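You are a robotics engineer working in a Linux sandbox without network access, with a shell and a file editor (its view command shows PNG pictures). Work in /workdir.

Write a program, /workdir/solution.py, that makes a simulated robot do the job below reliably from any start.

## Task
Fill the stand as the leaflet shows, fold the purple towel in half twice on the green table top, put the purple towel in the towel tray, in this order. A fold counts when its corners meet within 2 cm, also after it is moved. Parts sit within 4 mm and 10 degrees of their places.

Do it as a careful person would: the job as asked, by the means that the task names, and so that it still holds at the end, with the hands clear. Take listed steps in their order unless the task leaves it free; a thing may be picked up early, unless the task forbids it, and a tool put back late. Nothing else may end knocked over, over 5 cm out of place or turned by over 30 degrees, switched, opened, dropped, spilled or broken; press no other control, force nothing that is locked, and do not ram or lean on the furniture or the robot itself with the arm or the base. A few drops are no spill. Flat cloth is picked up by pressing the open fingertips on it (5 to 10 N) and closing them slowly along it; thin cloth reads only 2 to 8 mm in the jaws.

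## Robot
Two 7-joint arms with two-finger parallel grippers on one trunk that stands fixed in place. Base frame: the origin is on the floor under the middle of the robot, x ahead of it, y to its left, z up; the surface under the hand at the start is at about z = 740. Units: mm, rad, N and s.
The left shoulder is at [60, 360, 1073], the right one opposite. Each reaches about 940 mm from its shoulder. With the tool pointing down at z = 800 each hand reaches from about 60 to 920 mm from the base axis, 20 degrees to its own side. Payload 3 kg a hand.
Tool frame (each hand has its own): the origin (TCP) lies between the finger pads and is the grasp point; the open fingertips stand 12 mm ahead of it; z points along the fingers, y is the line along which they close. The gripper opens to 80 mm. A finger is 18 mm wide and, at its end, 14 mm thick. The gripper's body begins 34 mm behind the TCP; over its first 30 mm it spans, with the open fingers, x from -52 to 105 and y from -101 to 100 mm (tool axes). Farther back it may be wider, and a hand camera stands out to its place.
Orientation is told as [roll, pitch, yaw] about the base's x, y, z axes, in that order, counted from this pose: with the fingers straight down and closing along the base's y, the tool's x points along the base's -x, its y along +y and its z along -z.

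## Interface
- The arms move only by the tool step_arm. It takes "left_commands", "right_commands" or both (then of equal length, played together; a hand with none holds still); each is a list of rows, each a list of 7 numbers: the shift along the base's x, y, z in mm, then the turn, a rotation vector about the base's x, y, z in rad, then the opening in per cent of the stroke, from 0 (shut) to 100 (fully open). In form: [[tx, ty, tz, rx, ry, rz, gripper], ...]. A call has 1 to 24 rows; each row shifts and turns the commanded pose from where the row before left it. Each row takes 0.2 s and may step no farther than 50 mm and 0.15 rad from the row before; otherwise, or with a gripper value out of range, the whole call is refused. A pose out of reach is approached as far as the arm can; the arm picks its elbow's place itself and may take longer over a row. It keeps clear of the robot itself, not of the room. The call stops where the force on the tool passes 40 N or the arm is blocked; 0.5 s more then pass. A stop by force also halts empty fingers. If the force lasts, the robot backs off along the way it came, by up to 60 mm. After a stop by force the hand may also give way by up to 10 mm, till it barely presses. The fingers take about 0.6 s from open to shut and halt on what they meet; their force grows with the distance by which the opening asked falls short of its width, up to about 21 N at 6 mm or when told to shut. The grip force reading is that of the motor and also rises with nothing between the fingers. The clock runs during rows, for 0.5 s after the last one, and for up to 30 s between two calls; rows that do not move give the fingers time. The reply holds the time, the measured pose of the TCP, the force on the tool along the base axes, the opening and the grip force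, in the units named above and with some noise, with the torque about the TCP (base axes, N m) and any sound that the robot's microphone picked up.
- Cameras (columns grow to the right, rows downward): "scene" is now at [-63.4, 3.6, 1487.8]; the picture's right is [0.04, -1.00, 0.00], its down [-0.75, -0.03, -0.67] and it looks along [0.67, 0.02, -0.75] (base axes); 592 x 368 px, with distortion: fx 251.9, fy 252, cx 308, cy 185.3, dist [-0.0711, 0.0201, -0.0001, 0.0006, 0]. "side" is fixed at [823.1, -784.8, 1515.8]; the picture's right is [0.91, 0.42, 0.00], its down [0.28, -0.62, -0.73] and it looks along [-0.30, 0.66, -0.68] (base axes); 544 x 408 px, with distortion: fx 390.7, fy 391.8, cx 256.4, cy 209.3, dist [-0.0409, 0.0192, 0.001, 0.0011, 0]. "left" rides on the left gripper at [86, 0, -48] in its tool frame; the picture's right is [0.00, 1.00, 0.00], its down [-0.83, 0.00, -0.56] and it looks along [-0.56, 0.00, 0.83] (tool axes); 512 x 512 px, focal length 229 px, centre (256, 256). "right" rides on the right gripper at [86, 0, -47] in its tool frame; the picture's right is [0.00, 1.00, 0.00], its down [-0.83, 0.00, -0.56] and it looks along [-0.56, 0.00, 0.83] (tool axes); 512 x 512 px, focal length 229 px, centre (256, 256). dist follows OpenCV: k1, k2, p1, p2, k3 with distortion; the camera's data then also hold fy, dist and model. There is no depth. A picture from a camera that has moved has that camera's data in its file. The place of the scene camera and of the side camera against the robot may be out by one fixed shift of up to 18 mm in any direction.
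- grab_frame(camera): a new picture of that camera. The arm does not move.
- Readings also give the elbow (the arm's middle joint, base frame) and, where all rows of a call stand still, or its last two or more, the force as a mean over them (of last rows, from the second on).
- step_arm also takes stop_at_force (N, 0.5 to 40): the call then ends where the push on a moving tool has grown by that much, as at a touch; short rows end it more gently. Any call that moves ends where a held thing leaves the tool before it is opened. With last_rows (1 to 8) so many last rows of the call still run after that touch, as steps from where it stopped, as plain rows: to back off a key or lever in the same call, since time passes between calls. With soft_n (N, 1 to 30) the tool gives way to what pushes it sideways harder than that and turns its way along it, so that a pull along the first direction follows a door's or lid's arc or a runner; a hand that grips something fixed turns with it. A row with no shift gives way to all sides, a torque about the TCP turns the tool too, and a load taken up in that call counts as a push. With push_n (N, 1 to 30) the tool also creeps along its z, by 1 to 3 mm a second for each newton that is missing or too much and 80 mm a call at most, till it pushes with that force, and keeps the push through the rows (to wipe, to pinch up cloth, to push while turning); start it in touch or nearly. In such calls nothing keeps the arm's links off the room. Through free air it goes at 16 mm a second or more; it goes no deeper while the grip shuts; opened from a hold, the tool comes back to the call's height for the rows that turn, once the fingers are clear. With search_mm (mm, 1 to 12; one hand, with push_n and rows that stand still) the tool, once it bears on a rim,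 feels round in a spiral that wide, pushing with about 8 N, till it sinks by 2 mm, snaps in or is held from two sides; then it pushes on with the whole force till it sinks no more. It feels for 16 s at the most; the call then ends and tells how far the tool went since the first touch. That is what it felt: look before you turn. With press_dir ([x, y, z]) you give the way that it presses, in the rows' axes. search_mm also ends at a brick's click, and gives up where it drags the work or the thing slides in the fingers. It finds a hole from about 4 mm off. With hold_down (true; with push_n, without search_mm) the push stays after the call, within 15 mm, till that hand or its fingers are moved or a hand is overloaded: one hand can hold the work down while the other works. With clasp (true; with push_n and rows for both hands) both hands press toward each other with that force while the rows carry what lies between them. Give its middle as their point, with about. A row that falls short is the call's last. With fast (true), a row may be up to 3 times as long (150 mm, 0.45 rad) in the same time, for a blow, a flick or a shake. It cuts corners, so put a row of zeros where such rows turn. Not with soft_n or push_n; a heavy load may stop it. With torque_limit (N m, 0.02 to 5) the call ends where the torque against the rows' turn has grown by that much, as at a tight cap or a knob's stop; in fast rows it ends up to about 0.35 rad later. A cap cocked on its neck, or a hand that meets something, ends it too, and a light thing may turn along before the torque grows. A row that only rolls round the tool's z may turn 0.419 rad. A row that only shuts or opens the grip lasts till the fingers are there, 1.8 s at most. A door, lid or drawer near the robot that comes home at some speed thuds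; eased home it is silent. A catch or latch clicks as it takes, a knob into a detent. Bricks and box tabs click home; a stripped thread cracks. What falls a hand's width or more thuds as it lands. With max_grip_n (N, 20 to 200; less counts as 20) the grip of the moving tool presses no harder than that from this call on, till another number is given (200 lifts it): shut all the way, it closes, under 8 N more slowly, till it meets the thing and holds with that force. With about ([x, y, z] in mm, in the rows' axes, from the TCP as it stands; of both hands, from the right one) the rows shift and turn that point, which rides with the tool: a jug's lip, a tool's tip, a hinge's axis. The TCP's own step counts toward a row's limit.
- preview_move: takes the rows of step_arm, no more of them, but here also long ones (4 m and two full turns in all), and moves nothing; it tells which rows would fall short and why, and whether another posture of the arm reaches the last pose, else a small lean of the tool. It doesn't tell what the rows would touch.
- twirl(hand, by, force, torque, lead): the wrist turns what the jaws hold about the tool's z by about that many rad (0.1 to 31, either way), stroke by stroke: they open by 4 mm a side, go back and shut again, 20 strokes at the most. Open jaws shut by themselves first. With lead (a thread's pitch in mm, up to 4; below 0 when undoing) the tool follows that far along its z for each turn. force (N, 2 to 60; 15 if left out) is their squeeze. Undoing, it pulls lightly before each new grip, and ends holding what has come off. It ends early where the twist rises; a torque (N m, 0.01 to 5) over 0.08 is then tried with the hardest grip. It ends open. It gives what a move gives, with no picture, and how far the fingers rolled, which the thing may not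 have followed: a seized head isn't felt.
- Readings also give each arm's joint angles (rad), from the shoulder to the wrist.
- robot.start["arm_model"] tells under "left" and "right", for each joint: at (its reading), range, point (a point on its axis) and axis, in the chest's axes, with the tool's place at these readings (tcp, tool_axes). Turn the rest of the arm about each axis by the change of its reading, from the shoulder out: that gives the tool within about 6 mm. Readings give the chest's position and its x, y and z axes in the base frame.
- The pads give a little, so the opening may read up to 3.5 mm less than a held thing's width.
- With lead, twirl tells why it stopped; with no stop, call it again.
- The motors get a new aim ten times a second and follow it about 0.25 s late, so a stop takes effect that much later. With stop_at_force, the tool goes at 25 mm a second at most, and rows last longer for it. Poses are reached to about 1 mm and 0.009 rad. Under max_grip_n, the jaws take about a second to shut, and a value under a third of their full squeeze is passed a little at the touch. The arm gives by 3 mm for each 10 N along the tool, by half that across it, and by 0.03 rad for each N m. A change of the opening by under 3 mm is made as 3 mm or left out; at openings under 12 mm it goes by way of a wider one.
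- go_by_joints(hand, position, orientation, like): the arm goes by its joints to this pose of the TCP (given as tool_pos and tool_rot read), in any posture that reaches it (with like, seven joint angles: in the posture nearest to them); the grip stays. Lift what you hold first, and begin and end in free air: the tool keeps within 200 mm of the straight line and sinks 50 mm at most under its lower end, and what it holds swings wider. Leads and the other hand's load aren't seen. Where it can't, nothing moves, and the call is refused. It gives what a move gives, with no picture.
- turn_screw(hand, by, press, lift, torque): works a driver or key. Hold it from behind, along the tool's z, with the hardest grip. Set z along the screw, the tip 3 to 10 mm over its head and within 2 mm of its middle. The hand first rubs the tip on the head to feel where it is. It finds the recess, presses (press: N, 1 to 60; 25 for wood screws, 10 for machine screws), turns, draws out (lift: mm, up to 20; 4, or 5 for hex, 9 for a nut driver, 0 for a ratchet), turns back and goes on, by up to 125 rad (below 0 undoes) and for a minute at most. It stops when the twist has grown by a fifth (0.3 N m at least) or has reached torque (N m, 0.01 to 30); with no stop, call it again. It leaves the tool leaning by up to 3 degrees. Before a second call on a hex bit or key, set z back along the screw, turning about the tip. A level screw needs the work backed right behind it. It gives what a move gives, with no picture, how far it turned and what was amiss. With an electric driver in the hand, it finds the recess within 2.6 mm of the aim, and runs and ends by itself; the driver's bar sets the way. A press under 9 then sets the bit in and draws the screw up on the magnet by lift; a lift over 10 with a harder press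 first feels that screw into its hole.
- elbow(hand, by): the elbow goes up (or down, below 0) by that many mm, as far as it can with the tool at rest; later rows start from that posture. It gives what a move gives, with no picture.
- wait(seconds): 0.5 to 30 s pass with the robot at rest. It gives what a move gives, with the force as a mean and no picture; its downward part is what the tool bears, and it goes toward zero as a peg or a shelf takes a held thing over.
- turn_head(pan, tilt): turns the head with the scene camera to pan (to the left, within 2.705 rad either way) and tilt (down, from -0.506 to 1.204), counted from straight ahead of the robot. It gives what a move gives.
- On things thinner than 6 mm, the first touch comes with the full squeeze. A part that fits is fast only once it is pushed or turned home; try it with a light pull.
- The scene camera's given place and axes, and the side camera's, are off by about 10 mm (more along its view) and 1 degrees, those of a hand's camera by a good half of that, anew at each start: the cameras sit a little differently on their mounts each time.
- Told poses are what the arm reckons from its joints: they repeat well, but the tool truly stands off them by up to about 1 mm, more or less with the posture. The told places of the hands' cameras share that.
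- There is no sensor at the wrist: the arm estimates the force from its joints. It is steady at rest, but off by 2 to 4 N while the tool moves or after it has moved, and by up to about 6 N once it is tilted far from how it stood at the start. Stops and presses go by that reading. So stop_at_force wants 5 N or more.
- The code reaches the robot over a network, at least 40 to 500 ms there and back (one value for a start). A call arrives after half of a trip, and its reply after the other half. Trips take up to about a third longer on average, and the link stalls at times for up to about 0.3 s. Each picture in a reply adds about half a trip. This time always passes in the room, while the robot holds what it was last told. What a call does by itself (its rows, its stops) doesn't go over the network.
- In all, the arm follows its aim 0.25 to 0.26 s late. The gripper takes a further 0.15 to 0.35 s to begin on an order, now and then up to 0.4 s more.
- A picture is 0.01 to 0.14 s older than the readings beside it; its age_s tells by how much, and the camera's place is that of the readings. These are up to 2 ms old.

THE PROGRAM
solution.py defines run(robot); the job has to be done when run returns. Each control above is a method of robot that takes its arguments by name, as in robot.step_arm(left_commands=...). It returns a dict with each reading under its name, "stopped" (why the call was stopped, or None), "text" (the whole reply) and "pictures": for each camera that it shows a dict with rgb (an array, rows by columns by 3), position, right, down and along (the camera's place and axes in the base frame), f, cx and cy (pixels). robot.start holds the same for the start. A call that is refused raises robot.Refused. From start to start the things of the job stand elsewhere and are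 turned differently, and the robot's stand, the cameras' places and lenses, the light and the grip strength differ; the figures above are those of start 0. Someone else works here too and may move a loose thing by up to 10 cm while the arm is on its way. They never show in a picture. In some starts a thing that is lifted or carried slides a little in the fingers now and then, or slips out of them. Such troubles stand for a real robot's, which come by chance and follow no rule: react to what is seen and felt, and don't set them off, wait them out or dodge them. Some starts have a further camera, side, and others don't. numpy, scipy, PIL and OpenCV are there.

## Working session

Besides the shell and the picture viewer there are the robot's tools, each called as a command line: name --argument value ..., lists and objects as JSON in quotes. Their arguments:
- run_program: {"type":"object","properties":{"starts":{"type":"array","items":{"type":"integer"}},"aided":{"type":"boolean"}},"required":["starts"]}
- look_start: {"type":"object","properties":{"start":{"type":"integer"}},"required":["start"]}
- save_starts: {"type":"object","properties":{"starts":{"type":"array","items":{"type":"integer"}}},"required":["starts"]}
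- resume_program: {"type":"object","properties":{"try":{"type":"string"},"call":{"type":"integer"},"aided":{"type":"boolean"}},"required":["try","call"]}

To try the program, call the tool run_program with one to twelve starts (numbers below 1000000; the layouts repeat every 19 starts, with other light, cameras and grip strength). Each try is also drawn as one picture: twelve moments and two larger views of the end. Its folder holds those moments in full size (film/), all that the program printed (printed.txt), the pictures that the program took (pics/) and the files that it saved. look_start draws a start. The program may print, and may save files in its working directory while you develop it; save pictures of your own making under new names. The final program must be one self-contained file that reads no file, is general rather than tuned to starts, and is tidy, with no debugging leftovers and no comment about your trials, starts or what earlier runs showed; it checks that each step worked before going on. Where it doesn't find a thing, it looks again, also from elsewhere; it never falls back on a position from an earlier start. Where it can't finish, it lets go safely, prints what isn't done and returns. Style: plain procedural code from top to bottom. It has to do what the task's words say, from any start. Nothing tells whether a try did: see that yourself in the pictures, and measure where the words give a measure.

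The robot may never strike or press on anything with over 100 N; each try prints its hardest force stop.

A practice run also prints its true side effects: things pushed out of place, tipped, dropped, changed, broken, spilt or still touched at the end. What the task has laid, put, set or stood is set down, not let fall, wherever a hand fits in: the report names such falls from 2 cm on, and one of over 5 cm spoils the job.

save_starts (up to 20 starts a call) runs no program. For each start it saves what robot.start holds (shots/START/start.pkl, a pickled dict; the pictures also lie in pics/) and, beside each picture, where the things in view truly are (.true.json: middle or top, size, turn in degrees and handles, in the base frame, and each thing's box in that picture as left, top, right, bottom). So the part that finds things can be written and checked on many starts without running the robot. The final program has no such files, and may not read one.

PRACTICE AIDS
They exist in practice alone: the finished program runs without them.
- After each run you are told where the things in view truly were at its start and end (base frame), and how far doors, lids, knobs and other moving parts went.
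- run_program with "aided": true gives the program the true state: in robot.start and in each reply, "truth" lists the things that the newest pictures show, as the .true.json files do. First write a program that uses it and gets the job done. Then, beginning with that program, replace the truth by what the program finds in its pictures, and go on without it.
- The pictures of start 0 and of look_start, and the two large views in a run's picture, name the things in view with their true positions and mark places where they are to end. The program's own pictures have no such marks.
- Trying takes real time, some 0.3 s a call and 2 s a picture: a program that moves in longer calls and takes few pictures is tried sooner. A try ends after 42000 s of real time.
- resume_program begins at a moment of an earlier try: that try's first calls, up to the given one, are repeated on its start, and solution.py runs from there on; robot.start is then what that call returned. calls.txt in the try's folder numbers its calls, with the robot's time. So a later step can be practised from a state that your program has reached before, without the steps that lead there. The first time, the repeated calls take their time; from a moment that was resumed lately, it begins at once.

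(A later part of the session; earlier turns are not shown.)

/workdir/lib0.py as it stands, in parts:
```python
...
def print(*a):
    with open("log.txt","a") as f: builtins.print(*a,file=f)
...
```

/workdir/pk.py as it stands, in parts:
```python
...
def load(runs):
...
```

```bash
cd /workdir && cat src/p2_see.py | sed -n 1,400p
```

```text
# ---------------------------------------------------------------- pictures

# A pixel's tone is log(red / green), log(blue / green) and log(green), counted from the table's.
GREEN, WHITE, WOOD, PINK, PURPLE, ORANGE, YELLOW, BLUE, GREY = (1 << bit for bit in range(9))
PALETTE = {GREEN: (0.0, 0.0), WHITE: (0.17, 0.07), WOOD: (0.38, -0.30), PINK: (0.45, 0.15),
           PURPLE: (0.45, 0.48), ORANGE: (0.74, -0.64), YELLOW: (0.29, -0.90), BLUE: (-0.32, 0.48)}
ANY = 511
# Mixes of red, green and blue that grow across an edge.
BRIGHTER, DARKER, LESS_RED, LESS_PALE = (0.6, 0.4, 0.0), (-0.7, -0.3, 0.0), (-1.0, 1.0, 0.0), (0.0, -0.5, -0.5)


def table_tone(bot, view, tone):
    """The table's tone in this view. A camera's first view tells it by the greenest pixels ahead of the robot."""
    if view.hand not in bot.table_tone:
        ahead = tone[inside(table_points(view), np.array([650, 0, 0]), 230, 550) & (tone[..., 2] > 3.8)]
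        bot.table_tone[view.hand] = np.median(ahead[ahead[:, 0] < np.percentile(ahead[:, 0], 50)], axis=0)
    sparse, found = tone[::4, ::4].reshape(-1, 3), bot.table_tone[view.hand]
    for _ in range(2):
        alike = sparse[np.all(np.abs(sparse - found) < (0.08, 0.1, 1.0), axis=1)]
        found = np.median(alike, axis=0) if len(alike) > 600 else found
    return found


def read_picture(bot, hand, picture):
    rgb = cv2.GaussianBlur(np.asarray(picture["rgb"], np.float32), (0, 0), 0.7)
    pose, half_gap = tool_pose(bot, hand), finger_gap(bot, hand) / 2
    own_outline = np.array([(12, half_gap, 15), (-10, half_gap - 3, 12), (25, 0, -34)]) @ tool_axes(pose).T + pose[:3]
    view = SimpleNamespace(hand=hand, rgb=rgb, own_outline=own_outline, focal=float(picture["f"]),
                           centre=np.array([picture["cx"], picture["cy"]], float) - 0.5,
                           told_origin=np.array(picture["position"], float),
                           told_axes=np.array([picture[k] for k in ("right", "down", "along")], float))
    correct_view(view, bot.mount_error[hand])
    red, green, blue = np.log(rgb + 6).transpose(2, 0, 1)
    tone = np.dstack([red - green, blue - green, green])
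    view.tone = tone - table_tone(bot, view, tone)
    distances = [(view.tone[..., 0] - a) ** 2 + (view.tone[..., 1] - b) ** 2 for a, b in PALETTE.values()]
    view.colour = np.array(list(PALETTE), np.uint16)[np.argmin(distances, axis=0)]
    view.colour[(view.colour == WHITE) & (view.tone[..., 2] < -0.35)] = GREY
    return view


def correct_view(view, error):
    """Apply the mount error of the camera: a shift in mm and a turn in mrad, in its own axes."""
    view.origin = view.told_origin + error[:3] @ view.told_axes
    view.axes = Rotation.from_rotvec(error[3:] / 1000).as_matrix() @ view.told_axes
    return view


def look(bot, hand):
    return read_picture(bot, hand, bot.robot.grab_frame(camera=hand)["pictures"][hand])


def project(view, points):
    local = (points - view.origin) @ view.axes.T
    return view.focal * local[..., :2] / np.maximum(local[..., 2:], 1e-3) + view.centre


def in_sight(view, pixels):
    """Which pixels lie in the picture, clear of the hand's own fingers and body."""
    fingertip, pad, body = project(view, view.own_outline)
    aside = np.abs(pixels[..., 0] - view.centre[0])
    last_row = np.where(aside < pad[0] - view.centre[0] - abs(body[0] - view.centre[0]),
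                        min(body[1], 2 * view.centre[1] - 1), fingertip[1] - 4)
    return (aside < view.centre[0] - 1) & (pixels[..., 1] >= 1) & (pixels[..., 1] <= last_row)


def colours_at(view, points):
    """The colour seen toward each point; 0 where the point is not in sight."""
    pixels = project(view, points)
    seen = in_sight(view, pixels)
    index = np.where(seen[..., None], pixels + 0.5, 0).astype(int)
    return view.colour[index[..., 1], index[..., 0]] * seen


def sample(view, layer, points):
    """A layer of the view toward the points; not a number where they are out of sight."""
    pixels = project(view, points)
    values = map_coordinates(layer, [pixels[..., 1], pixels[..., 0]], order=1, mode="nearest")
    return np.where(in_sight(view, pixels), values, np.nan)


def table_points(view, z=TABLE):
    """For each pixel, the x and y at which its ray comes down to this height."""
    rows, columns = np.indices(view.rgb.shape[:2])
    rays = at_height((np.dstack([columns, rows]) - view.centre) / view.focal, 1.0) @ view.axes
    return view.origin[:2] + rays[..., :2] * (z - view.origin[2]) / np.minimum(rays[..., 2:], -1e-3)


def viewpoint(target, yaw, pitch, distance, right=0.0, down=-0.2):
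    """The tool pose whose camera has the target at this distance and place in the picture."""
    pose = pose_at((0, 0), 0, yaw, pitch)
    ray = unit(np.array([-0.56 - 0.83 * down, right, 0.83 - 0.56 * down]))
    pose[:3] = target - tool_axes(pose) @ (CAMERA_IN_TOOL + distance * ray)
    return pose


# ---------------------------------------------------------------- shapes of the things

def circle(radius, z, count, centre=(0, 0)):
    """Points of a level circle and their outward normals."""
    normals = at_height(heading(np.arange(count) * 2 * np.pi / count).T, 0)
    return at_height(centre, TABLE + z) + radius * normals, normals


def rectangle(x0, x1, y0, y1, z, count, sides=range(4)):
    """Points on the sides of a level rectangle and their outward normals."""
    corners = np.array([(x1, y0), (x1, y1), (x0, y1), (x0, y0), (x1, y0)], float)
    shares = np.linspace(0.12, 0.88, count)[:, None]
    points = [corners[i] + shares * (corners[i + 1] - corners[i]) for i in sides]
    normals = [np.tile(heading(i * np.pi / 2), (count, 1)) for i in sides]
    return at_height(np.vstack(points), TABLE + z), at_height(np.vstack(normals), 0)


def facing_up(points):
    points = np.atleast_2d(np.array(points, float))
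    return points, np.tile([0.0, 0.0, 1.0], (len(points), 1))


def surface(patches, turns=0.0):
    """A thing's look: points, normals and the colours they may show, and the turns to try."""
    return SimpleNamespace(points=np.vstack([p for (p, _), _ in patches]),
                           normals=np.vstack([n for (_, n), _ in patches]),
                           colours=np.concatenate([[c] * len(p) for (p, _), c in patches]).astype(np.uint16),
                           turns=np.atleast_1d(turns))


def outline(inner=(), outer=()):
    """A thing's edges: points, normals and the mix that grows outward across each.

    An outer edge counts only where the wall under it is hidden.
    """
    pieces = [*inner, *outer]
    points = np.vstack([p for (p, _), _ in pieces])
    return SimpleNamespace(points=points, normals=np.vstack([n for (_, n), _ in pieces]),
                           mixes=np.vstack([[mix] * len(p) for (p, _), mix in pieces]),
                           inner=np.arange(len(points)) < sum(len(p) for (p, _), _ in inner))


def column(radius, height):
    """Points all over an upright cylinder."""
    return np.vstack([circle(radius, z, int(radius) + 4)[0] for z in np.arange(height, 0, -14)])


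ALL_ROUND = np.arange(-np.pi, np.pi, np.pi / 24)
HALF_ROUND = ALL_ROUND[12:36]
STAND_TOP = TABLE + 22
STAND_FLOOR = TABLE + 6
BEAKER_HOLE = (0.0, 63.5)
BOTTLE_HOLES = {ORANGE: (-43.0, -6.5), BLUE: (0.0, -6.5), YELLOW: (43.0, -6.5)}
SOAP_DISH = (0.0, -65.3)

STAND = SimpleNamespace(
    name="stand",
    look=surface([(facing_up(lattice([0, -56, -28, 28, 56], [22, 30], [STAND_TOP])), WOOD),
                  (facing_up(lattice([-56, -38, 38, 56], [50, 70, 90], [STAND_TOP])), WOOD),
                  (facing_up(lattice([-56, -20, 20, 56], [-55, -72, -90], [STAND_FLOOR])), WOOD | PINK),
                  (facing_up(circle(5, 17, 8, BOTTLE_HOLES[BLUE])[0]), BLUE | GREY | WHITE),
                  (facing_up(rectangle(-76, 76, -109, 109, 12, 7)[0]), ANY - WOOD)], ALL_ROUND),
    edges=outline(inner=[(circle(25.7, 22, 36, BEAKER_HOLE), BRIGHTER),
                         *((circle(14.4, 22, 20, hole), BRIGHTER) for hole in BOTTLE_HOLES.values()),
                         (rectangle(-34.4, 34.4, -88.8, -41.7, 14, 8), BRIGHTER)],
                  outer=[(rectangle(-64, 64, -34, 97.5, 22, 16, range(3)), LESS_RED)]),
    hull=np.vstack([lattice(np.linspace(-64, 64, 12), np.linspace(-34, 98, 12), [STAND_TOP]),
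                    rectangle(-38, 38, -92, -38, 14, 9)[0], rectangle(-64, 64, -98, -34, 6, 12)[0]]))

TRAY_FLOOR = TABLE + 4
TRAY = SimpleNamespace(
    name="tray",
    look=surface([(facing_up(lattice([0, -60, 60], [0, -100, 100], [TRAY_FLOOR])), WHITE | GREY | PURPLE),
                  (facing_up(rectangle(-100, 100, -140, 140, 15, 8)[0]), WHITE | GREY),
                  (facing_up(rectangle(-122, 122, -162, 162, 15, 8)[0]), GREEN | PURPLE)], HALF_ROUND),
    edges=outline(outer=[(rectangle(-110, 110, -150, 150, 25, 30), DARKER)]),
    hull=np.vstack([rectangle(-110, 110, -150, 150, 25, 20)[0], lattice([-108, 108], [-148, 148], [TABLE + 25])]))


def on_leaflet(across, up):
    """Points of the leaning leaflet, from the middle of its lower edge."""
    spots = lattice(across, up)
    return np.c_[0.47 * spots[:, 1], spots[:, 0], TABLE + 0.88 * spots[:, 1]]


LEAFLET = SimpleNamespace(
    name="leaflet",
    look=surface([(facing_up(on_leaflet(np.linspace(-200, 200, 20), [7])), WHITE),
                  (facing_up(on_leaflet([-202, 202], [20, 40, 70, 100, 140, 180, 230, 280])), WHITE),
                  (facing_up(lattice([-8], np.linspace(-200, 200, 20), [TABLE])), GREEN),
                  (facing_up(lattice([0, 5, 10], [-220, 220], [TABLE])), GREEN)], np.linspace(-0.5, 0.5, 11)),
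    hull=np.vstack([on_leaflet(np.linspace(-212, 212, 29), np.linspace(0, 302, 21)),
                    lattice(np.linspace(0, 195, 14), [-212, 212], [TABLE + 5])]))


def make_stance(look, edges, hull, grip_height, holds, tipping=None, tight_holds=()):
    """One way in which a part can rest.

    A hold is the hand's turn against the part, its offset and the width between the fingers. Tipping turns
    the part toward its first stance: the hand's lean before and after, and its height then.
    """
    return SimpleNamespace(look=look, edges=edges, hull=hull, height=hull[:, 2].max() - TABLE, grip_height=grip_height,
                           holds=holds, tipping=tipping, tight_holds=tight_holds)


def round_part(name, hint, upright, lying, edges, hull, width, grip_height, seat):
    """A part that stands on a round foot. When it lies, its top points along its x."""
    height, radius = hull[:, 2].max() - TABLE, width / 2
    laid_hull = np.c_[hull[:, 2] - TABLE - height / 2, hull[:, 1], TABLE + radius - hull[:, 0]]
    return SimpleNamespace(name=name, hint=hint, seat=seat, stances=[
        make_stance(upright, edges, hull, grip_height, [(0.0, 0.0, width)]),
        make_stance(lying, None, laid_hull, radius + 3.5,
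                    [(np.pi, height / 2 - grip_height, width), *((turn, 0.0, width) for turn in (0.0, np.pi))],
                    (-0.35, np.pi / 2 - 0.35, grip_height), [(turn, 0.0, height) for turn in (np.pi / 2, -np.pi / 2)])])


def bottle(name, colour):
    cap = np.vstack([[0, 0, TABLE + 76], circle(5.5, 76, 8)[0]])
    hint = surface([(facing_up(circle(10, z, 6)[0]), colour) for z in (6, 13, 52)])
    upright = surface([(facing_up(cap), WHITE), (facing_up(circle(12, 56, 12)[0]), colour),
                       (circle(13.3, 8, 12), colour), (circle(13.3, 34, 8), WHITE | GREY),
                       (facing_up(circle(17, 76, 8)[0]), ANY - WHITE)])
    lying = surface([(facing_up(lattice([-6, 4, -14, 28, 35], [0, -5, 5], [TABLE + 23])), WHITE | GREY),
                     (facing_up(lattice([-35, -28, -22, 14, 18], [0, -8, 8], [TABLE + 24])), colour),
                     (facing_up(rectangle(-43, 43, -18, 18, 13, 4)[0]), ANY - colour - WHITE)], ALL_ROUND)
    return round_part(name, hint, upright, lying, outline(outer=[(circle(9, 76, 28), LESS_PALE)]),
                      np.vstack([column(13.5, 60), circle(9, 76, 12)[0]]), 27.0, 50.0, BOTTLE_HOLES[colour])


def beaker():
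    hint = surface([(facing_up(circle(radius, 35, 10)[0]), WHITE | GREY) for radius in (14, 21)])
    upright = surface([(facing_up(circle(24.2, 75, 20)[0]), WHITE), (facing_up(circle(9, 75, 8)[0]), GREY | GREEN),
                       (facing_up(circle(15, 75, 8)[0]), GREY | WHITE), (circle(25, 40, 8), WHITE | GREY),
                       (facing_up(circle(33, 75, 16)[0]), GREEN | GREY | PURPLE | WOOD)])
    lying = surface([(facing_up(lattice([0, -17, 17, -34, 34], [0, -15, 15], [TABLE + 46])), WHITE),
                     (facing_up(rectangle(-42, 42, -30, 30, 35, 5)[0]), GREEN | PURPLE | WOOD)], HALF_ROUND)
    edges = outline(inner=[(circle(22.8, 75, 36), BRIGHTER)], outer=[(circle(26.2, 75, 36), DARKER)])
    return round_part("beaker", hint, upright, lying, edges, column(25.7, 75), 51.0, 56.0, BEAKER_HOLE)


def soap_stance(length, width, height, tipping=None):
    x, y = length / 2, width / 2
    look = surface([(facing_up(lattice([0, 5 - x, x - 5], [0, 5 - y, y - 5], [TABLE + height])), PINK),
                    (facing_up(rectangle(4 - x, x - 4, 4 - y, y - 4, height, 4)[0]), PINK),
                    (facing_up(rectangle(-x - 7, x + 7, -y - 7, y + 7, height - 11, 4)[0]), ANY - PINK)], HALF_ROUND)
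    holds = [(turn, offset, length) for offset in (0.0, -7.0) for turn in (np.pi / 2, -np.pi / 2)]
    return make_stance(look, outline(outer=[(rectangle(-x, x, -y, y, height - 4, 12), LESS_RED)]),
                       lattice(np.linspace(-x, x, 7), np.linspace(-y, y, 5), [TABLE + height]), max(23.0, height - 14),
                       holds + [(0.0, 0.0, width), (np.pi, 0.0, width)], tipping)


def soap():
    return SimpleNamespace(name="soap", hint=surface([(facing_up(circle(14, 20, 12)[0]), PINK)]), seat=SOAP_DISH,
                           stances=[soap_stance(64, 42, 22), soap_stance(64, 22, 42, (-0.25, 0.8, 23.0))])


def leaflet_parts():
    """The parts, in the order of the leaflet's steps."""
    return [beaker(), bottle("shampoo", ORANGE), bottle("bath foam", BLUE), bottle("lotion", YELLOW), soap()]


# ---------------------------------------------------------------- finding things

def likeness(views, shape, spots, yaw, lift=0.0):
    """For each spot, the share of the shape's points in sight that show their colour there."""
    normals = turned(shape.normals, yaw)
    points = turned(shape.points, yaw)[None] + at_height(spots, lift)[:, None]
    hits, seen = np.zeros(len(spots)), np.zeros(len(spots))
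    for view in views:
        colours = colours_at(view, points)
        colours[np.einsum("spk,pk->sp", view.origin - points, normals) <= 0] = 0
        hits += np.count_nonzero(colours & shape.colours, axis=1)
        seen += np.count_nonzero(colours, axis=1)
    return hits / np.maximum(seen, 0.6 * len(shape.points))


def find(views, shape, spots, spacing, lift=0.0):
    """The place among the spots where the shape fits the views best, and its likeness."""
    if len(shape.turns) > 1:
        middles = at_height(spots, shape.points[0, 2] + lift)
        spots = spots[np.any([colours_at(view, middles) > GREEN for view in views], axis=0)]
    if not len(spots):
        return np.zeros(3), 0.0
    scores = np.array([likeness(views, shape, spots, yaw, lift) for yaw in shape.turns])
    turn, spot = np.unravel_index(scores.argmax(), scores.shape)
    steps = np.linspace(-1.5, 1.5, 9)
    turns = shape.turns[turn] + (steps * 0.09 if len(shape.turns) > 1 else np.zeros(1))
    spots = spots[spot] + lattice(steps * spacing, steps * spacing)
    scores = np.array([likeness(views, shape, spots, yaw, lift) for yaw in turns])
    turn, spot = np.nonzero(scores >= scores.max() - 0.02)
    return np.r_[spots[spot].mean(axis=0), turns[turn].mean()], scores.max()


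def spots_round(xy, reach, spacing):
    steps = np.arange(-reach, reach + 1, spacing)
    return np.asarray(xy[:2]) + lattice(steps, steps)


def trace_edges(view, edges, place, reach, lift=0.0):
    """Where the edges show in the view: which were found, their pixels and normals there."""
    points = placed(edges.points, place) + [0, 0, lift]
    normals = turned(edges.normals, place[2])
    pixels = project(view, points)
    along = project(view, points + np.cross(normals, [0, 0, 1])) - pixels
    across = along[:, ::-1] * [-1, 1] / np.linalg.norm(along, axis=1, keepdims=True)
    across *= np.sign(np.sum((project(view, points + normals) - pixels) * across, axis=1, keepdims=True))
    offsets = np.arange(-reach - 1, reach + 1.01, 0.5)
    probes = pixels[:, None] + across[:, None] * offsets[:, None]
    values = sum(map_coordinates(view.rgb[..., k], [probes[..., 1], probes[..., 0]], order=1, mode="nearest")
                 * edges.mixes[:, k:k + 1] for k in range(3))
    slope = values[:, 2:] - values[:, :-2]
    peak = np.argmax(slope[:, 1:-1], axis=1) + 1
    before, best, after = (slope[np.arange(len(peak)), peak + k] for k in (-1, 0, 1))
    shift = offsets[peak + 1] + np.clip((before - after) / np.minimum(before - 2 * best + after, -1e-6), -2, 2) / 4
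    wall_hidden = np.sum((view.origin - points) * normals, axis=1) < 0
    found = (best > 3) & in_sight(view, pixels) & (edges.inner | wall_hidden)
    return found, (pixels + across * shift[:, None])[found], across[found]


def edge_errors(view, edges, place, lift, traced):
    found, pixels, across = traced
    return np.sum((project(view, placed(edges.points[found], place) + [0, 0, lift]) - pixels) * across, axis=1)


def fit_edges(view, edges, place, lift=0.0, loose_height=False):
    """The place refined on the edges in the view, the height shift, and the share of edges that agree."""
    guess = np.r_[place, lift]
    stiffness = np.array([0.01, 0.01, 0.5, 0.02 if loose_height else 100.0])
    for reach in (9, 6, 3, 2):
        traced = trace_edges(view, edges, guess[:3], reach, guess[3])
        if traced[0].sum() < 12:
            return place, lift, 0.0
        start = np.r_[guess[:3], lift]
        guess = least_squares(lambda v: np.r_[edge_errors(view, edges, v[:3], v[3], traced), (v - start) * stiffness],
                              guess, loss="cauchy", f_scale=reach / 5, x_scale=[1, 1, 0.01, 1]).x
    agree = np.abs(edge_errors(view, edges, guess[:3], guess[3], traced)) < 0.85
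    return guess[:3], guess[3], agree.sum() / len(edges.points)


def calibrate(bot, views, thing):
    """Find how a hand's camera truly sits, from its views of a thing; tells whether that worked."""
    def errors(values):
        misses = [edge_errors(correct_view(view, values[4:]), thing.edges, values[:3], values[3], edges)
                  for view, edges in traced]
        return np.concatenate(misses + [values[4:] * (0.06, 0.06, 0.02, 0.03, 0.03, 0.03), values[3:4]])

    values = np.r_[thing.place, np.zeros(7)]
    for lifts, reach in (((0, -10, 10, -20, 20), 32), ((0,), 8)):
        traced = []
        for view in views:
            rough = [(*find([view], thing.look, spots_round(values, reach, 8), 6, lift), lift) for lift in lifts]
            place, _, lift = max(rough, key=lambda found: found[1])
            place, lift, agree = fit_edges(view, thing.edges, place, lift, loose_height=True)
            place[2] = near_angle(place[2], thing.place[2], np.pi)
            if agree > 0.3:
                traced.append((view, trace_edges(view, thing.edges, place, 2, lift)))
        if len(traced) < 4:
            return False
        values = least_squares(errors, values, loss="soft_l1", f_scale=0.5).x
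        values = least_squares(errors, values, loss="cauchy", f_scale=0.4).x
        views = [correct_view(view, values[4:]) for view in views]
    if np.median(np.abs(errors(values))) > 0.35:
        return False
    thing.place, bot.mount_error[views[0].hand] = values[:3], values[4:]
    return True
```

```bash
cd /workdir && cat src/p3_stand.py
```

```text
# ---------------------------------------------------------------- the table and what is on it

SURVEYS = (((380, 330), (560, 210)), ((340, 480), (480, 300), (640, 200)), ((420, 220), (600, 400)))


def survey(bot, spots):
    """Pictures of the whole table, from both hands."""
    views = []
    for x, y in spots:
        travel(bot, {hand: pose_at((x, y * SIDE[hand]), 1130, 0.0, 0.15) for hand in HANDS}, opening=STROKE)
        views += [look(bot, hand) for hand in HANDS]
    return views


def find_table(views):
    """The lowest and highest x and y of the green top."""
    xs, ys = np.arange(100, 1100, 8), np.arange(-1000, 1000, 8)
    spots = at_height(lattice(xs, ys), TABLE)
    green = np.any([colours_at(view, spots) == GREEN for view in views], axis=0).reshape(len(xs), len(ys))
    green = cv2.morphologyEx(green.astype(np.uint8), cv2.MORPH_OPEN, np.ones((5, 5), np.uint8))
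    top = spots[largest_patch(green).ravel(), :2]
    return np.percentile(top, [0.1, 99.9], axis=0) if len(top) else None


def largest_patch(mask):
    count, labels, stats, _ = cv2.connectedComponentsWithStats(mask.astype(np.uint8))
    return labels == 1 + np.argmax(stats[1:, cv2.CC_STAT_AREA]) if count > 1 else labels > 0


def inside(spots, place, half_x, half_y):
    """Which spots lie in a rectangle about the place."""
    return np.all(np.abs(turned(spots - place[:2], -place[2])) < (half_x, half_y), axis=-1)


def table_spots(scene, spacing, margin=0.0):
    (x0, y0), (x1, y1) = scene.table
    return lattice(np.arange(x0 + margin, x1 - margin, spacing), np.arange(y0 + margin, y1 - margin, spacing))


def open_spots(scene, spacing, margin=0.0):
    """Spots of the table off the stand, the tray and the leaflet."""
    spots = table_spots(scene, spacing, margin)
    behind_edge = placed([150, 0], scene.leaflet.place)
    return spots[~(inside(spots, scene.stand.place, 64 + margin, 98 + margin)
                   | inside(spots, scene.tray.place, 110 + margin, 150 + margin)
                   | inside(spots, np.r_[behind_edge, scene.leaflet.place[2]], 150 + margin, 210 + margin))]


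def find_furnishings(scene, views):
    """Note where the table, the stand, the tray and the leaflet are; tells whether all were seen."""
    scene.table = find_table(views)
    if scene.table is None:
        return False
    spots = table_spots(scene, 10)
    for thing, least, size in ((scene.tray, 0.75, (130, 170)), (scene.stand, 0.7, (70, 100)),
                               (scene.leaflet, 0.7, (0, 0))):
        thing.place, score = find(views, thing.look, spots, 10)
        if score < least:
            return False
        spots = spots[~inside(spots, thing.place, *size)]
    return True


def find_loose_parts(scene, views):
    """Note roughly where the parts are that aren't in the stand yet."""
    for view in views:
        points = table_points(view)
        view.colour[np.any((points < scene.table[0] + 12) | (points > scene.table[1] - 12), axis=-1)] = 0
        for thing in (scene.leaflet, scene.tray):
            hull = placed(thing.hull, thing.place)
            pixels = project(view, hull[(hull - view.origin) @ view.axes[2] > 50])
            if len(pixels):
                cv2.fillConvexPoly(view.colour, cv2.convexHull(pixels.astype(np.int32)), 0)
    spots = open_spots(scene, 6, 10)
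    for part in scene.parts:
        if not part.seated:
            place, score = find(views, part.hint, spots, 6)
            part.place, part.lift = place if score > 0.1 else None, 0.0
    spots = at_height(open_spots(scene, 12), TABLE + 20)
    colours = np.array([colours_at(view, spots) for view in views])
    scene.towel = spots[2 * np.sum(colours == PURPLE, axis=0) > np.count_nonzero(colours, axis=0)]


def obstacles(scene, *without):
    """Points on the things that a hand has to keep clear of, and on the wall behind the table."""
    wall = lattice([scene.table[1, 0]], np.arange(-700, 701, 40), TABLE + np.arange(20, 341, 40))
    hulls = [(thing, thing.hull) for thing in (scene.stand, scene.tray, scene.leaflet)]
    hulls += [(part, part.stance.hull + [0, 0, part.lift]) for part in scene.parts]
    return np.vstack([wall] + [placed(hull, thing.place) for thing, hull in hulls
                               if thing.place is not None and not any(thing is other for other in without)])


def clearance(pose, gap, points):
    """The least distance of the hand from the points; below 0 where they meet."""
    local = (points - pose[:3]) @ tool_axes(pose)
    local[:, 1] = np.abs(local[:, 1])
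    boxes = np.array([[(-9, gap / 2, -6), (9, gap / 2 + 16, 12)], [(-11, gap / 2, -34), (11, gap / 2 + 25, -6)],
                      [(-26, -103, -110), (26, 103, -34)], [(-54, -19, -100), (110, 19, -42)],
                      [(-46, -98, -156), (46, 98, -100)], [(-70, -70, -280), (70, 70, -150)]])
    beyond = np.maximum(boxes[:, :1] - local, local - boxes[:, 1:])
    return (np.linalg.norm(np.maximum(beyond, 0), axis=2) + np.minimum(beyond.max(axis=2), 0)).min(initial=np.inf)


def can_take(hand, pose):
    """Whether the pose lies within the hand's reach and the turn of its wrist."""
    return reach_margin(hand, pose) > 0 and abs(pose[3] - middle_yaw(hand, pose)) < 2.6


def calibration_poses(scene, hand, thing, distance):
    """Free poses from which the hand's camera sees the thing in many ways."""
    target, points = at_height(thing.place[:2], STAND_TOP), obstacles(scene)
    poses = []
    for turn, pitch, nearer in ((1.7, 0.4, 0.92), (0.8, 0.0, 1.0), (0.0, 0.55, 0.83), (-0.8, 0.0, 1.0),
                                (-1.6, 0.55, 0.72), (-2.3, 0.1, 1.0)):
        yaw = middle_yaw(hand, target) + SIDE[hand] * turn
        tries = [viewpoint(target, yaw, pitch * share, distance * (1 + (nearer - 1) * share))
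                 for share in (1.0, 0.6, 0.3)]
        poses += [pose for pose in tries if can_take(hand, pose) and clearance(pose, STROKE, points) > 35
                  and pose[2] > TRAVEL - 10][:1]
    return poses


def calibrate_cameras(bot, scene):
    """Calibrate the left camera on the stand and the right one on the tray."""
    targets = {"left": (scene.stand, 240), "right": (scene.tray, 340)}
    poses = {hand: calibration_poses(scene, hand, *target) for hand, target in targets.items()}
    views = {hand: [] for hand in targets}
    while any(poses.values()):
        goals = {hand: poses[hand].pop() for hand in poses if poses[hand]}
        travel(bot, goals, level=TABLE + 190)
        for hand in goals:
            views[hand].append(look(bot, hand))
    return all([calibrate(bot, views[hand], thing) for hand, (thing, _) in targets.items()])


def look_round(bot, scene):
    """Find everything on the table and calibrate the cameras."""
    for spots in SURVEYS:
        views = survey(bot, spots)
        if find_furnishings(scene, views):
            if calibrate_cameras(bot, scene):
                views = [correct_view(view, bot.mount_error[view.hand]) for view in views]
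                scene.table = find_table(views)
                scene.leaflet.place = find(views, LEAFLET.look, spots_round(scene.leaflet.place, 30, 5), 5)[0]
                find_loose_parts(scene, views)
                return
    raise Unfinished("the stand, the tray and the leaflet were not all found")


# ---------------------------------------------------------------- filling the stand

SEAT_DEPTH = STAND_FLOOR - TABLE
CARRY_LIFT = 96.0
LEANS = (0.0, 0.14, -0.14, 0.28, -0.28, 0.52, -0.52)
VIEW_TURNS = np.array([0, 0.6, -0.6, 1.2, -1.2, 2, -2, 3])


def seat_of(scene, part):
    return np.r_[placed(part.seat, scene.stand.place), scene.stand.place[2]]


def note_place(scene, thing, place):
    """Note a thing's new place; the parts in the stand go with it."""
    thing.place = place
    for part in scene.parts:
        if part.seated:
            part.place = seat_of(scene, part)


def follow_furnishings(scene, views):
    """Note where the views show that the tray or the stand has been moved."""
    views = [SimpleNamespace(**{**vars(view), "colour": view.colour * (view.colour != PURPLE)}) for view in views]
    for thing in (scene.tray, scene.stand):
        still_there = likeness(views, thing.look, thing.place[None, :2], thing.place[2])[0]
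        if still_there < 0.7:
            place, score = find(views, thing.look, spots_round(thing.place, 120, 10), 10)
            if score > max(0.75, still_there + 0.2):
                note_place(scene, thing, place)


def is_round(part):
    return len(part.stance.look.turns) == 1


def rate_holds(place, turns, grip, gap, points):
    """The poses of the hand with this grip on a part at the place, turned in these ways, the best first.

    A grip is the hand's turn against the part, its lean, its offset and its height over the table.
    """
    grip_turn, lean, offset, height = grip
    points = points[np.linalg.norm(points[:, :2] - place[:2], axis=1) < 330]
    holds = []
    for turn in turns:
        yaw = wrist_yaw("left", place, place[2] + turn + grip_turn)
        pose = pose_at(place[:2] + offset * heading(yaw), TABLE + height, yaw, lean)
        if can_take("left", pose) and can_take("left", raised(pose, CARRY_LIFT)):
            room = clearance(pose, gap, points)
            worth = min(room, 8) + 0.2 * min(room, 20) - 0.5 * abs(yaw - middle_yaw("left", pose))
            if room > 2:
                holds.append(SimpleNamespace(worth=worth, pose=pose, place=place + [0, 0, turn]))
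    return sorted(holds, key=lambda hold: -hold.worth)


def free_spot(scene, part):
    """An open place in easy reach of the left hand, turned so that the part is easy to take there.

    Places where a part was set down before come last.
    """
    spots = open_spots(scene, 20, 60)
    spots = spots[np.abs(np.linalg.norm(spots - shoulder("left")[:2], axis=1) - 480) < 140]
    points = np.vstack([obstacles(scene, part)[::3], scene.towel])[:, :2]
    room = np.linalg.norm(spots[:, None] - points, axis=2).min(axis=1)
    uses = np.sum(np.linalg.norm(spots[:, None] - scene.used_spots, axis=2) < 70, axis=1)
    spot = spots[np.argmax(np.minimum(room, 150) - 50 * uses - 0.05 * np.linalg.norm(spots - part.place[:2], axis=1))]
    return np.r_[spot, middle_yaw("left", spot) - part.stance.holds[0][0]]


def plan_moves(scene, part, aim, holds):
    """Ways to "seat" the part, or to "tip" or "shift" it onto a free spot, the best first."""
    stance, any_turn = part.stance, ALL_ROUND[::2]
    at_pick = np.vstack([obstacles(scene, part), scene.towel[:0] if aim == "shift" else scene.towel])
    at_goal = obstacles(scene, part, scene.stand) if aim == "seat" else np.vstack([at_pick, scene.towel])
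    goal = seat_of(scene, part) if aim == "seat" else free_spot(scene, part)
    goal_turns = (any_turn if is_round(part) or aim == "tip" else
                  (0.0, np.pi) if aim == "seat" else np.linspace(-1.3, 1.3, 9))
    plans = []
    for (turn, offset, width), lean in product(holds, stance.tipping[:1] if aim == "tip" else LEANS):
        height = stance.grip_height + 3 * abs(np.sin(lean))
        grip = (turn, lean, offset, height)
        goal_grip = ((turn, stance.tipping[1], 0.0, stance.tipping[2]) if aim == "tip" else
                     (turn, lean, offset, height + SEAT_DEPTH * (aim == "seat")))
        picks = rate_holds(part.place, any_turn if is_round(part) else (0.0,), (turn, lean, offset, height + part.lift),
                           min(width + 24, STROKE), at_pick)
        puts = rate_holds(goal, goal_turns, goal_grip, min(width + 8, STROKE), at_goal) if picks else []
        plans += [SimpleNamespace(part=part, aim=aim, pick=picks[0].pose, put=put.pose, place=put.place, grip=grip,
                                  width=width, worth=picks[0].worth + put.worth - 12 * abs(lean) - 0.1 * abs(offset))
                  for put in (puts[::2] if aim == "tip" else puts[:1])]
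    return sorted(plans, key=lambda plan: -plan.worth)


def neighbours(scene, part, within):
    """The other loose parts that are near this one."""
    return [other for other in scene.parts if other is not part and not other.seated and other.place is not None
            and np.linalg.norm(other.place[:2] - part.place[:2]) < within]


def choose_move(bot, scene, part):
    """The best move that the arm can follow: toward the part's seat, or else one that makes room for that."""
    stance = part.stance
    tipping_holds = stance.holds[:2 if part.name == "soap" else 1]
    options = [(part, "tip", tipping_holds) if stance.tipping else (part, "seat", stance.holds),
               (part, "shift", stance.holds),
               *((other, "shift", other.stance.holds) for other in neighbours(scene, part, 95)),
               (part, "shift", stance.tight_holds)]
    for option in options:
        for plan in plan_moves(scene, *option)[:12]:
            over_pick, over_put = raised(plan.pick, CARRY_LIFT), raised(plan.put, CARRY_LIFT)
            if can_follow(bot, {"left": [over_pick, plan.pick, over_pick, over_put, plan.put]}):
                return plan
    raise Unfinished(f"the {part.name} is out of reach")


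def camera_over(target, pose, height):
    """The pose shifted so that the camera is this high straight above the target."""
    return np.r_[target + [0, 0, height] - tool_axes(pose) @ CAMERA_IN_TOOL, pose[3:]]


def look_from(bot, scene, hand, poses):
    """A picture from the first of the poses that fits; None if none does."""
    points = obstacles(scene)
    poses = [pose for pose in poses if can_take(hand, pose) and clearance(pose, STROKE, points) > 15]
    return look(bot, hand) if poses and travel(bot, {hand: poses[0]}, opening=STROKE) else None


def look_down(bot, scene, hand, target, yaws):
    """A picture from straight above the target, with the first of the yaws that fits; None if none does."""
    poses = [camera_over(target, pose_at(target, 0, wrist_yaw(hand, target, yaw), pitch), 135)
             for pitch in (0.0, 0.3) for yaw in yaws]
    return look_from(bot, scene, hand, [at_level(pose, max(pose[2], TRAVEL - 25)) for pose in poses])


def measure_part(view, part, reach=45):
    """Note how and exactly where the part is, near where it was last seen; tells whether it is there."""
    fits = []
    for stance in part.stances[:1] if part.seated else part.stances:
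        place, score = find([view], stance.look, spots_round(part.place, reach, 3), 3, part.lift)
        agree = 0.4 * (score > 0.86)
        if stance.edges:
            place, _, agree = fit_edges(view, stance.edges, place, part.lift)
        if score > 0.68 and agree > 0.35:
            fits.append((score + agree / 3, stance, place))
    if fits:
        _, part.stance, part.place = max(fits, key=lambda fit: fit[0])
    return bool(fits)


def inspect_part(bot, scene, part, reach=45):
    """Look at the part from straight above and measure it and its neighbours; tells whether it is there."""
    for _ in range(2):
        target = at_height(part.place[:2], TABLE + part.stances[0].height + part.lift)
        view = look_down(bot, scene, "left", target, tool_pose(bot, "left")[3] + VIEW_TURNS)
        if not (view and measure_part(view, part, reach)):
            return False
        if np.linalg.norm(part.place[:2] - target[:2]) < 15:
            break
    for other in () if part.seated else neighbours(scene, part, 110):
        measure_part(view, other, 18)
    return True


def find_mouth(bot, scene, beaker):
    """Look at both ends of the lying beaker and note the darker one as its top."""
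    shades = []
    for yaw in beaker.place[2] + np.array([0, np.pi]):
        end = at_height(beaker.place[:2] + 37 * heading(yaw), TABLE + beaker.lift + 25)
        yaws = yaw + np.pi + np.array([1, -1, 0, 1.4, -1.4])
        view = look_down(bot, scene, "left", end + np.r_[105 * heading(yaw), 0], yaws)
        disc = end + turned(lattice([0], [-9, 0, 9], [-3, 4, 11]), yaw)
        shades.append(np.median(sample(view, view.tone[..., 2], disc)) if view else np.nan)
    ahead, behind = np.nan_to_num(shades, nan=-0.45)
    beaker.place[2] += np.pi * (behind < ahead)


def found_on_stand(bot, scene, part):
    """Look for the part on top of the stand and in its hollows."""
    for lift in (STAND_TOP - TABLE, SEAT_DEPTH + 3):
        part.place, part.lift = scene.stand.place, lift
        if inspect_part(bot, scene, part, 96) and inside(part.place[:2], scene.stand.place, 64, 98):
            return True
    part.place, part.lift = None, 0.0
    return False


def locate_part(bot, scene, part):
    """Find the part anew and measure it."""
    for spots in ((), *SURVEYS):
        if spots:
            views = survey(bot, spots)
            follow_furnishings(scene, views)
            find_loose_parts(scene, views)
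            park(bot, ["right"])
        if part.place is not None and inspect_part(bot, scene, part) or spots and found_on_stand(bot, scene, part):
            if part.name == "beaker" and part.stance.tipping:
                find_mouth(bot, scene, part)
            return
    raise Unfinished(f"the {part.name} was not found")


def settle(bot, hand, pose):
    """Bring the hand to the pose as exactly as it goes."""
    for _ in range(2):
        if not arrived(bot, hand, pose, 0.7):
            move(bot, {hand: pose})


def has_part(bot, plan):
    """Whether the fingers are shut on the part; after a stop they are given time to close."""
    if bot.opening["left"]:
        return False
    if bot.reply["stopped"]:
        set_fingers(bot, ["left"], [0])
    return abs(finger_gap(bot, "left") - plan.width + 1.5) < 5


def let_go(bot, plan):
    set_fingers(bot, ["left"], [min(plan.width + 8, STROKE)] * 2)
    pose = tool_pose(bot, "left")
    move(bot, {"left": at_level(pose, max(pose[2], TRAVEL))}, step=30)


def pick_part(bot, plan):
    """Take the part, if it still is where it was measured, and lift it."""
    part = plan.part
    above = at_level(plan.pick, TABLE + part.lift + part.stance.height + 25)
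    if not travel(bot, {"left": above}, opening=min(plan.width + 24, STROKE)):
        return False
    scores = likeness([look(bot, "left")], part.stance.look, spots_round(part.place, 21, 3), part.place[2], part.lift)
    if scores[len(scores) // 2] < max(0.4, 0.7 * scores.max()):
        return False
    if move(bot, {"left": plan.pick}, stop_at_force=9):
        settle(bot, "left", plan.pick)
    if tool_pose(bot, "left")[2] < plan.pick[2] + (14 if part.lift else 3):
        set_fingers(bot, ["left"], [min(plan.width + 4, STROKE), 0], max_grip_n=20)
    if has_part(bot, plan):
        move(bot, {"left": raised(plan.pick, CARRY_LIFT)}, step=30)
        part.lift = 0.0
    if has_part(bot, plan):
        return True
    let_go(bot, plan)
    return False


def measure_stand(bot, scene, pose):
    """Look at the stand with the hand turned and raised as in the pose; tells whether it is there."""
    over = at_level(camera_over(at_height(scene.stand.place[:2], STAND_TOP), pose, 0), pose[2])
    over[:2] -= 45 * heading(pose[3])
    points = obstacles(scene)
    for share in (1.0, 0.7, 0.4, 0.0):
        goal = pose + share * (over - pose)
        if can_take("left", goal) and clearance(goal, STROKE, points) > 10:
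            break
    move(bot, {"left": goal}, step=30)
    view = look(bot, "left")
    for reach in (0, 130):
        place = find([view], STAND.look, spots_round(scene.stand.place, reach, 8), 8)[0] if reach else scene.stand.place
        place, _, agree = fit_edges(view, STAND.edges, place)
        if agree > 0.25:
            note_place(scene, scene.stand, place)
            return True
    return False


def insert_part(bot, scene, plan):
    """Carry the held part to its seat and set it in; tells whether it went down into it."""
    planned_for = scene.stand.place
    if not (measure_stand(bot, scene, raised(plan.put, CARRY_LIFT - SEAT_DEPTH)) and has_part(bot, plan)):
        return False
    home = plan.put + [0, 0, 0, near_angle(scene.stand.place[2] - planned_for[2], 0.0), 0, 0]
    home[:2] = placed(turned(plan.put[:2] - planned_for[:2], -planned_for[2]), scene.stand.place)
    over_rim = raised(home, STAND_TOP - STAND_FLOOR + 17)
    move(bot, {"left": [raised(home, CARRY_LIFT - SEAT_DEPTH), over_rim]}, step=25)
    if not has_part(bot, plan):
        return False
    settle(bot, "left", over_rim)
    move(bot, {"left": raised(home, -1)}, step=4, stop_at_force=6)
    if has_part(bot, plan) and tool_pose(bot, "left")[2] > home[2] + 4:
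        send(bot, {"left": [[0.0] * 7] * 4}, push_n=7, search_mm=5)
    return tool_pose(bot, "left")[2] < home[2] + 11


def set_down(bot, plan, pose):
    """Carry the held part to the pose on the table and leave it there."""
    now = tool_pose(bot, "left")
    level = max(now[2], pose[2] + CARRY_LIFT)
    if move(bot, {"left": [at_level(now, level), at_level(pose, level), raised(pose, 25)]}, step=25):
        move(bot, {"left": raised(pose, -5)}, step=5, stop_at_force=6)
    let_go(bot, plan)


def sits_in_stand(bot, scene, part):
    """Look whether the part sits in its place; before a second look the stand is measured anew."""
    for again in (False, True):
        if again:
            measure_stand(bot, scene, at_level(tool_pose(bot, "left"), TABLE + 150))
        part.place, part.stance, part.seated, part.lift = seat_of(scene, part), part.stances[0], True, SEAT_DEPTH
        if inspect_part(bot, scene, part) and np.linalg.norm(part.place[:2] - seat_of(scene, part)[:2]) < 4:
            return True
    part.place, part.seated, part.lift = None, False, 0.0
    return False


def seat_part(bot, scene, part):
    """Put one part in its place in the stand and see that it sits there."""
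    for _ in range(20):
        locate_part(bot, scene, part)
        plan = choose_move(bot, scene, part)
        if not pick_part(bot, plan):
            continue
        if plan.aim != "seat":
            set_down(bot, plan, plan.put)
            plan.part.place, scene.used_spots = plan.place, np.vstack([scene.used_spots, plan.place[:2]])
        elif insert_part(bot, scene, plan):
            let_go(bot, plan)
            if sits_in_stand(bot, scene, part):
                return
        elif has_part(bot, plan):
            aside = rate_holds(free_spot(scene, part), ALL_ROUND, plan.grip, plan.width + 8, obstacles(scene, part))
            set_down(bot, plan, aside[0].pose if aside else plan.pick)
            part.place = aside[0].place if aside else part.place
        else:
            let_go(bot, plan)
            part.place = None
    raise Unfinished(f"the {part.name} is not in the stand")


def fill_stand(bot, scene):
    """Seat the parts in their order; those seated before are looked at once more."""
    park(bot, ["right"])
    for part in scene.parts:
        if not (part.seated and sits_in_stand(bot, scene, part)):
            seat_part(bot, scene, part)
```

```bash
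cd /workdir && grep -h "> fold_crosswise" -A3 runs/04[5-9]*/log.txt runs/05*/log.txt | grep "> pinch" | cut -c1-140 | sort -k5 | awk '{print $5,$6,$7,$8,$9}' | head -70; grep -l "joint 1 at its end" runs/0[45]*/log.txt; python3 - <<'E'
import pickle,glob,numpy as np
s=pickle.load(open(sorted(glob.glob('shots/*/start.pkl'))[0],'rb'))
for h in ('left','right'):
    m=s['arm_model'][h]
    print(h,type(m))
    print(m)
E
```

```text
{left:[425.42 315.15 758. 0.32 0.
{left:[431.07 313.12 758. 0.35 0.
{left:[452.01 200.84 758. 0.02 0.
{left:[474.8 212.53 758. -0. 0.
{left:[475.54 212.56 758. -0.01 0.
{left:[491.36 226.93 758. -0. 0.
{left:[496.03 224.95 758. 0. 0.
{left:[499.57 224.05 758. -0.01 0.
{left:[522.01 249.47 758. 0.01 0.
{left:[530.91 245.32 758. 0.01 0.
{left:[556.66 306.57 758. -0.52 0.
{left:[564.39 306.94 758. -0.52 0.
{left:[566.87 305.72 758. -0.53 0.
{left:[640.2 370.88 758. -0.02 0.
{right:[ 434.54 -211.77 758. -0.02
{right:[ 445.31 -207.82 758. -0.01
{right:[ 450.9 -210.47 758. 0.01
{right:[ 454.53 -210.42 758. 0.01
{right:[ 454.87 -211. 758. 0.02
{right:[ 463.44 -213.88 758. 0.
{right:[ 470.16 -214.18 758. 0.03
{right:[ 470.9 -229.97 758. 0.01
{right:[ 473.16 -228.44 758. 0.01
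{right:[ 483.52 -220.61 758. -0.
{right:[ 483.67 -223.41 758. -0.04
{right:[ 485.76 -227.33 758. -0.03
{right:[ 486.17 -215.54 758. 0.
{right:[ 486.81 -215.76 758. 0.01
{right:[ 486.83 -224.4 758. -0.01
{right:[ 486.91 -216.35 758. 0.
{right:[ 487.08 -218.4 758. -0.
{right:[ 488.65 -218.29 758. 0.01
{right:[ 488.8 -214.28 758. 0.02
{right:[ 489.56 -221.33 758. -0.
{right:[ 490.38 -222.07 758. 0.
{right:[ 490.7 -222.36 758. 0.01
{right:[ 491.63 -222.77 758. -0.01
{right:[ 491.82 -220.47 758. 0.01
{right:[ 492.1 -216.69 758. 0.02
{right:[ 492.55 -218.06 758. 0.02
{right:[ 495.29 -221.86 758. 0.
{right:[ 495.85 -219.09 758. 0.
{right:[ 497. -250.81 758. 0.01
{right:[ 498.66 -258.34 758. 0.01
{right:[ 507.56 -234.91 758. 0.02
{right:[ 512.9 -231.72 758. 0.01
{right:[ 517.44 -254.67 758. 0.01
{right:[ 518.7 -239.89 758. 0.
{right:[ 529.25 -245.28 758. 0.02
{right:[ 532.23 -246.42 758. 0.02
{right:[ 532.42 -265.18 758. 0.18
{right:[ 532.71 -255.59 758. 0.16
{right:[ 532.82 -253.71 758. 0.19
{right:[ 535.39 -262.2 758. 0.19
{right:[ 536.69 -254.09 758. 0.17
{right:[ 539.03 -253.07 758. 0.19
{right:[ 541.54 -159.5 758. 0.45
{right:[ 554.73 -188.49 758. 0.5
{right:[ 576.35 -153.27 758. 0.52
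{right:[ 577.94 -153.39 758. 0.52
{right:[ 580.16 -161.37 758. 0.5
{right:[ 582.69 -155.44 758. 0.53
{right:[ 593.27 -172.49 758. 0.62
{right:[ 594.15 -164. 758. 0.61
{right:[ 597.42 -171.54 758. 0.61
{right:[ 723.35 -193.62 758. 0.45
runs/047_start117/log.txt
runs/049_start118/log.txt
runs/050_start202/log.txt
runs/051_start212/log.txt
left <class 'dict'>
{'at': [0.11153, -0.16389, 0.06109, 2.23524, 0.011, 1.07076, 0.1665], 'range': [[-2.86234, 2.86234], [-1.72788, 1.72788], [-2.86234, 2.86234], [0.10472, 3.03687], [-2.86234, 2.86234], [-0.57596, 3.12414], [-3.64774, 2.07694]], 'point': [[60.0, 360.0, 0.0], [60.0, 360.0, 0.0], [8.8, 365.7, 311.8], [88.9, 351.7, 325.2], [460.0, 288.4, 213.2], [460.0, 288.4, 213.2], [546.7, 273.9, 106.1]], 'axis': [[0.0, 0.0, -1.0], [0.1112, 0.9938, 0.0], [0.1622, -0.0182, -0.9866], [0.1709, 0.9852, 0.01], [-0.8651, 0.1452, 0.4802], [0.1657, 0.9862, 0.0004], [0.0008, -0.0005, 1.0]], 'slides': [False, False, False, False, False, False, False], 'tcp': [546.7, 274.0, 6.1], 'tool_axes': [[-1.0, 0.0, 0.0008], [0.0, 1.0, 0.0005], [-0.0008, 0.0005, -1.0]]}
right <class 'dict'>
{'at': [0.18483, -0.28484, 0.15917, 2.40576, 0.05166, 1.02084, 0.30875], 'range': [[-2.86234, 2.86234], [-1.72788, 1.72788], [-2.86234, 2.86234], [0.10472, 3.03687], [-2.86234, 2.86234], [-0.57596, 3.12414], [-3.64774, 2.07694]], 'point': [[60.0, -360.0, 0.0], [60.0, -360.0, 0.0], [-27.3, -376.3, 303.3], [47.1, -349.1, 326.2], [398.2, -232.0, 194.6], [398.2, -232.0, 194.6], [481.7, -205.3, 87.4]], 'axis': [[0.0, 0.0, 1.0], [-0.1838, 0.983, 0.0], [-0.2762, -0.0517, 0.9597], [-0.331, 0.9426, -0.0445], [0.8104, 0.2598, -0.5252], [-0.3056, 0.9522, -0.0006], [-0.0026, -0.0014, -1.0]], 'slides': [False, False, False, False, False, False, False], 'tcp': [481.5, -205.4, -12.6], 'tool_axes':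 [[-1.0, -0.0018, 0.0026], [-0.0018, 1.0, -0.0014], [-0.0026, -0.0014, -1.0]]}
```

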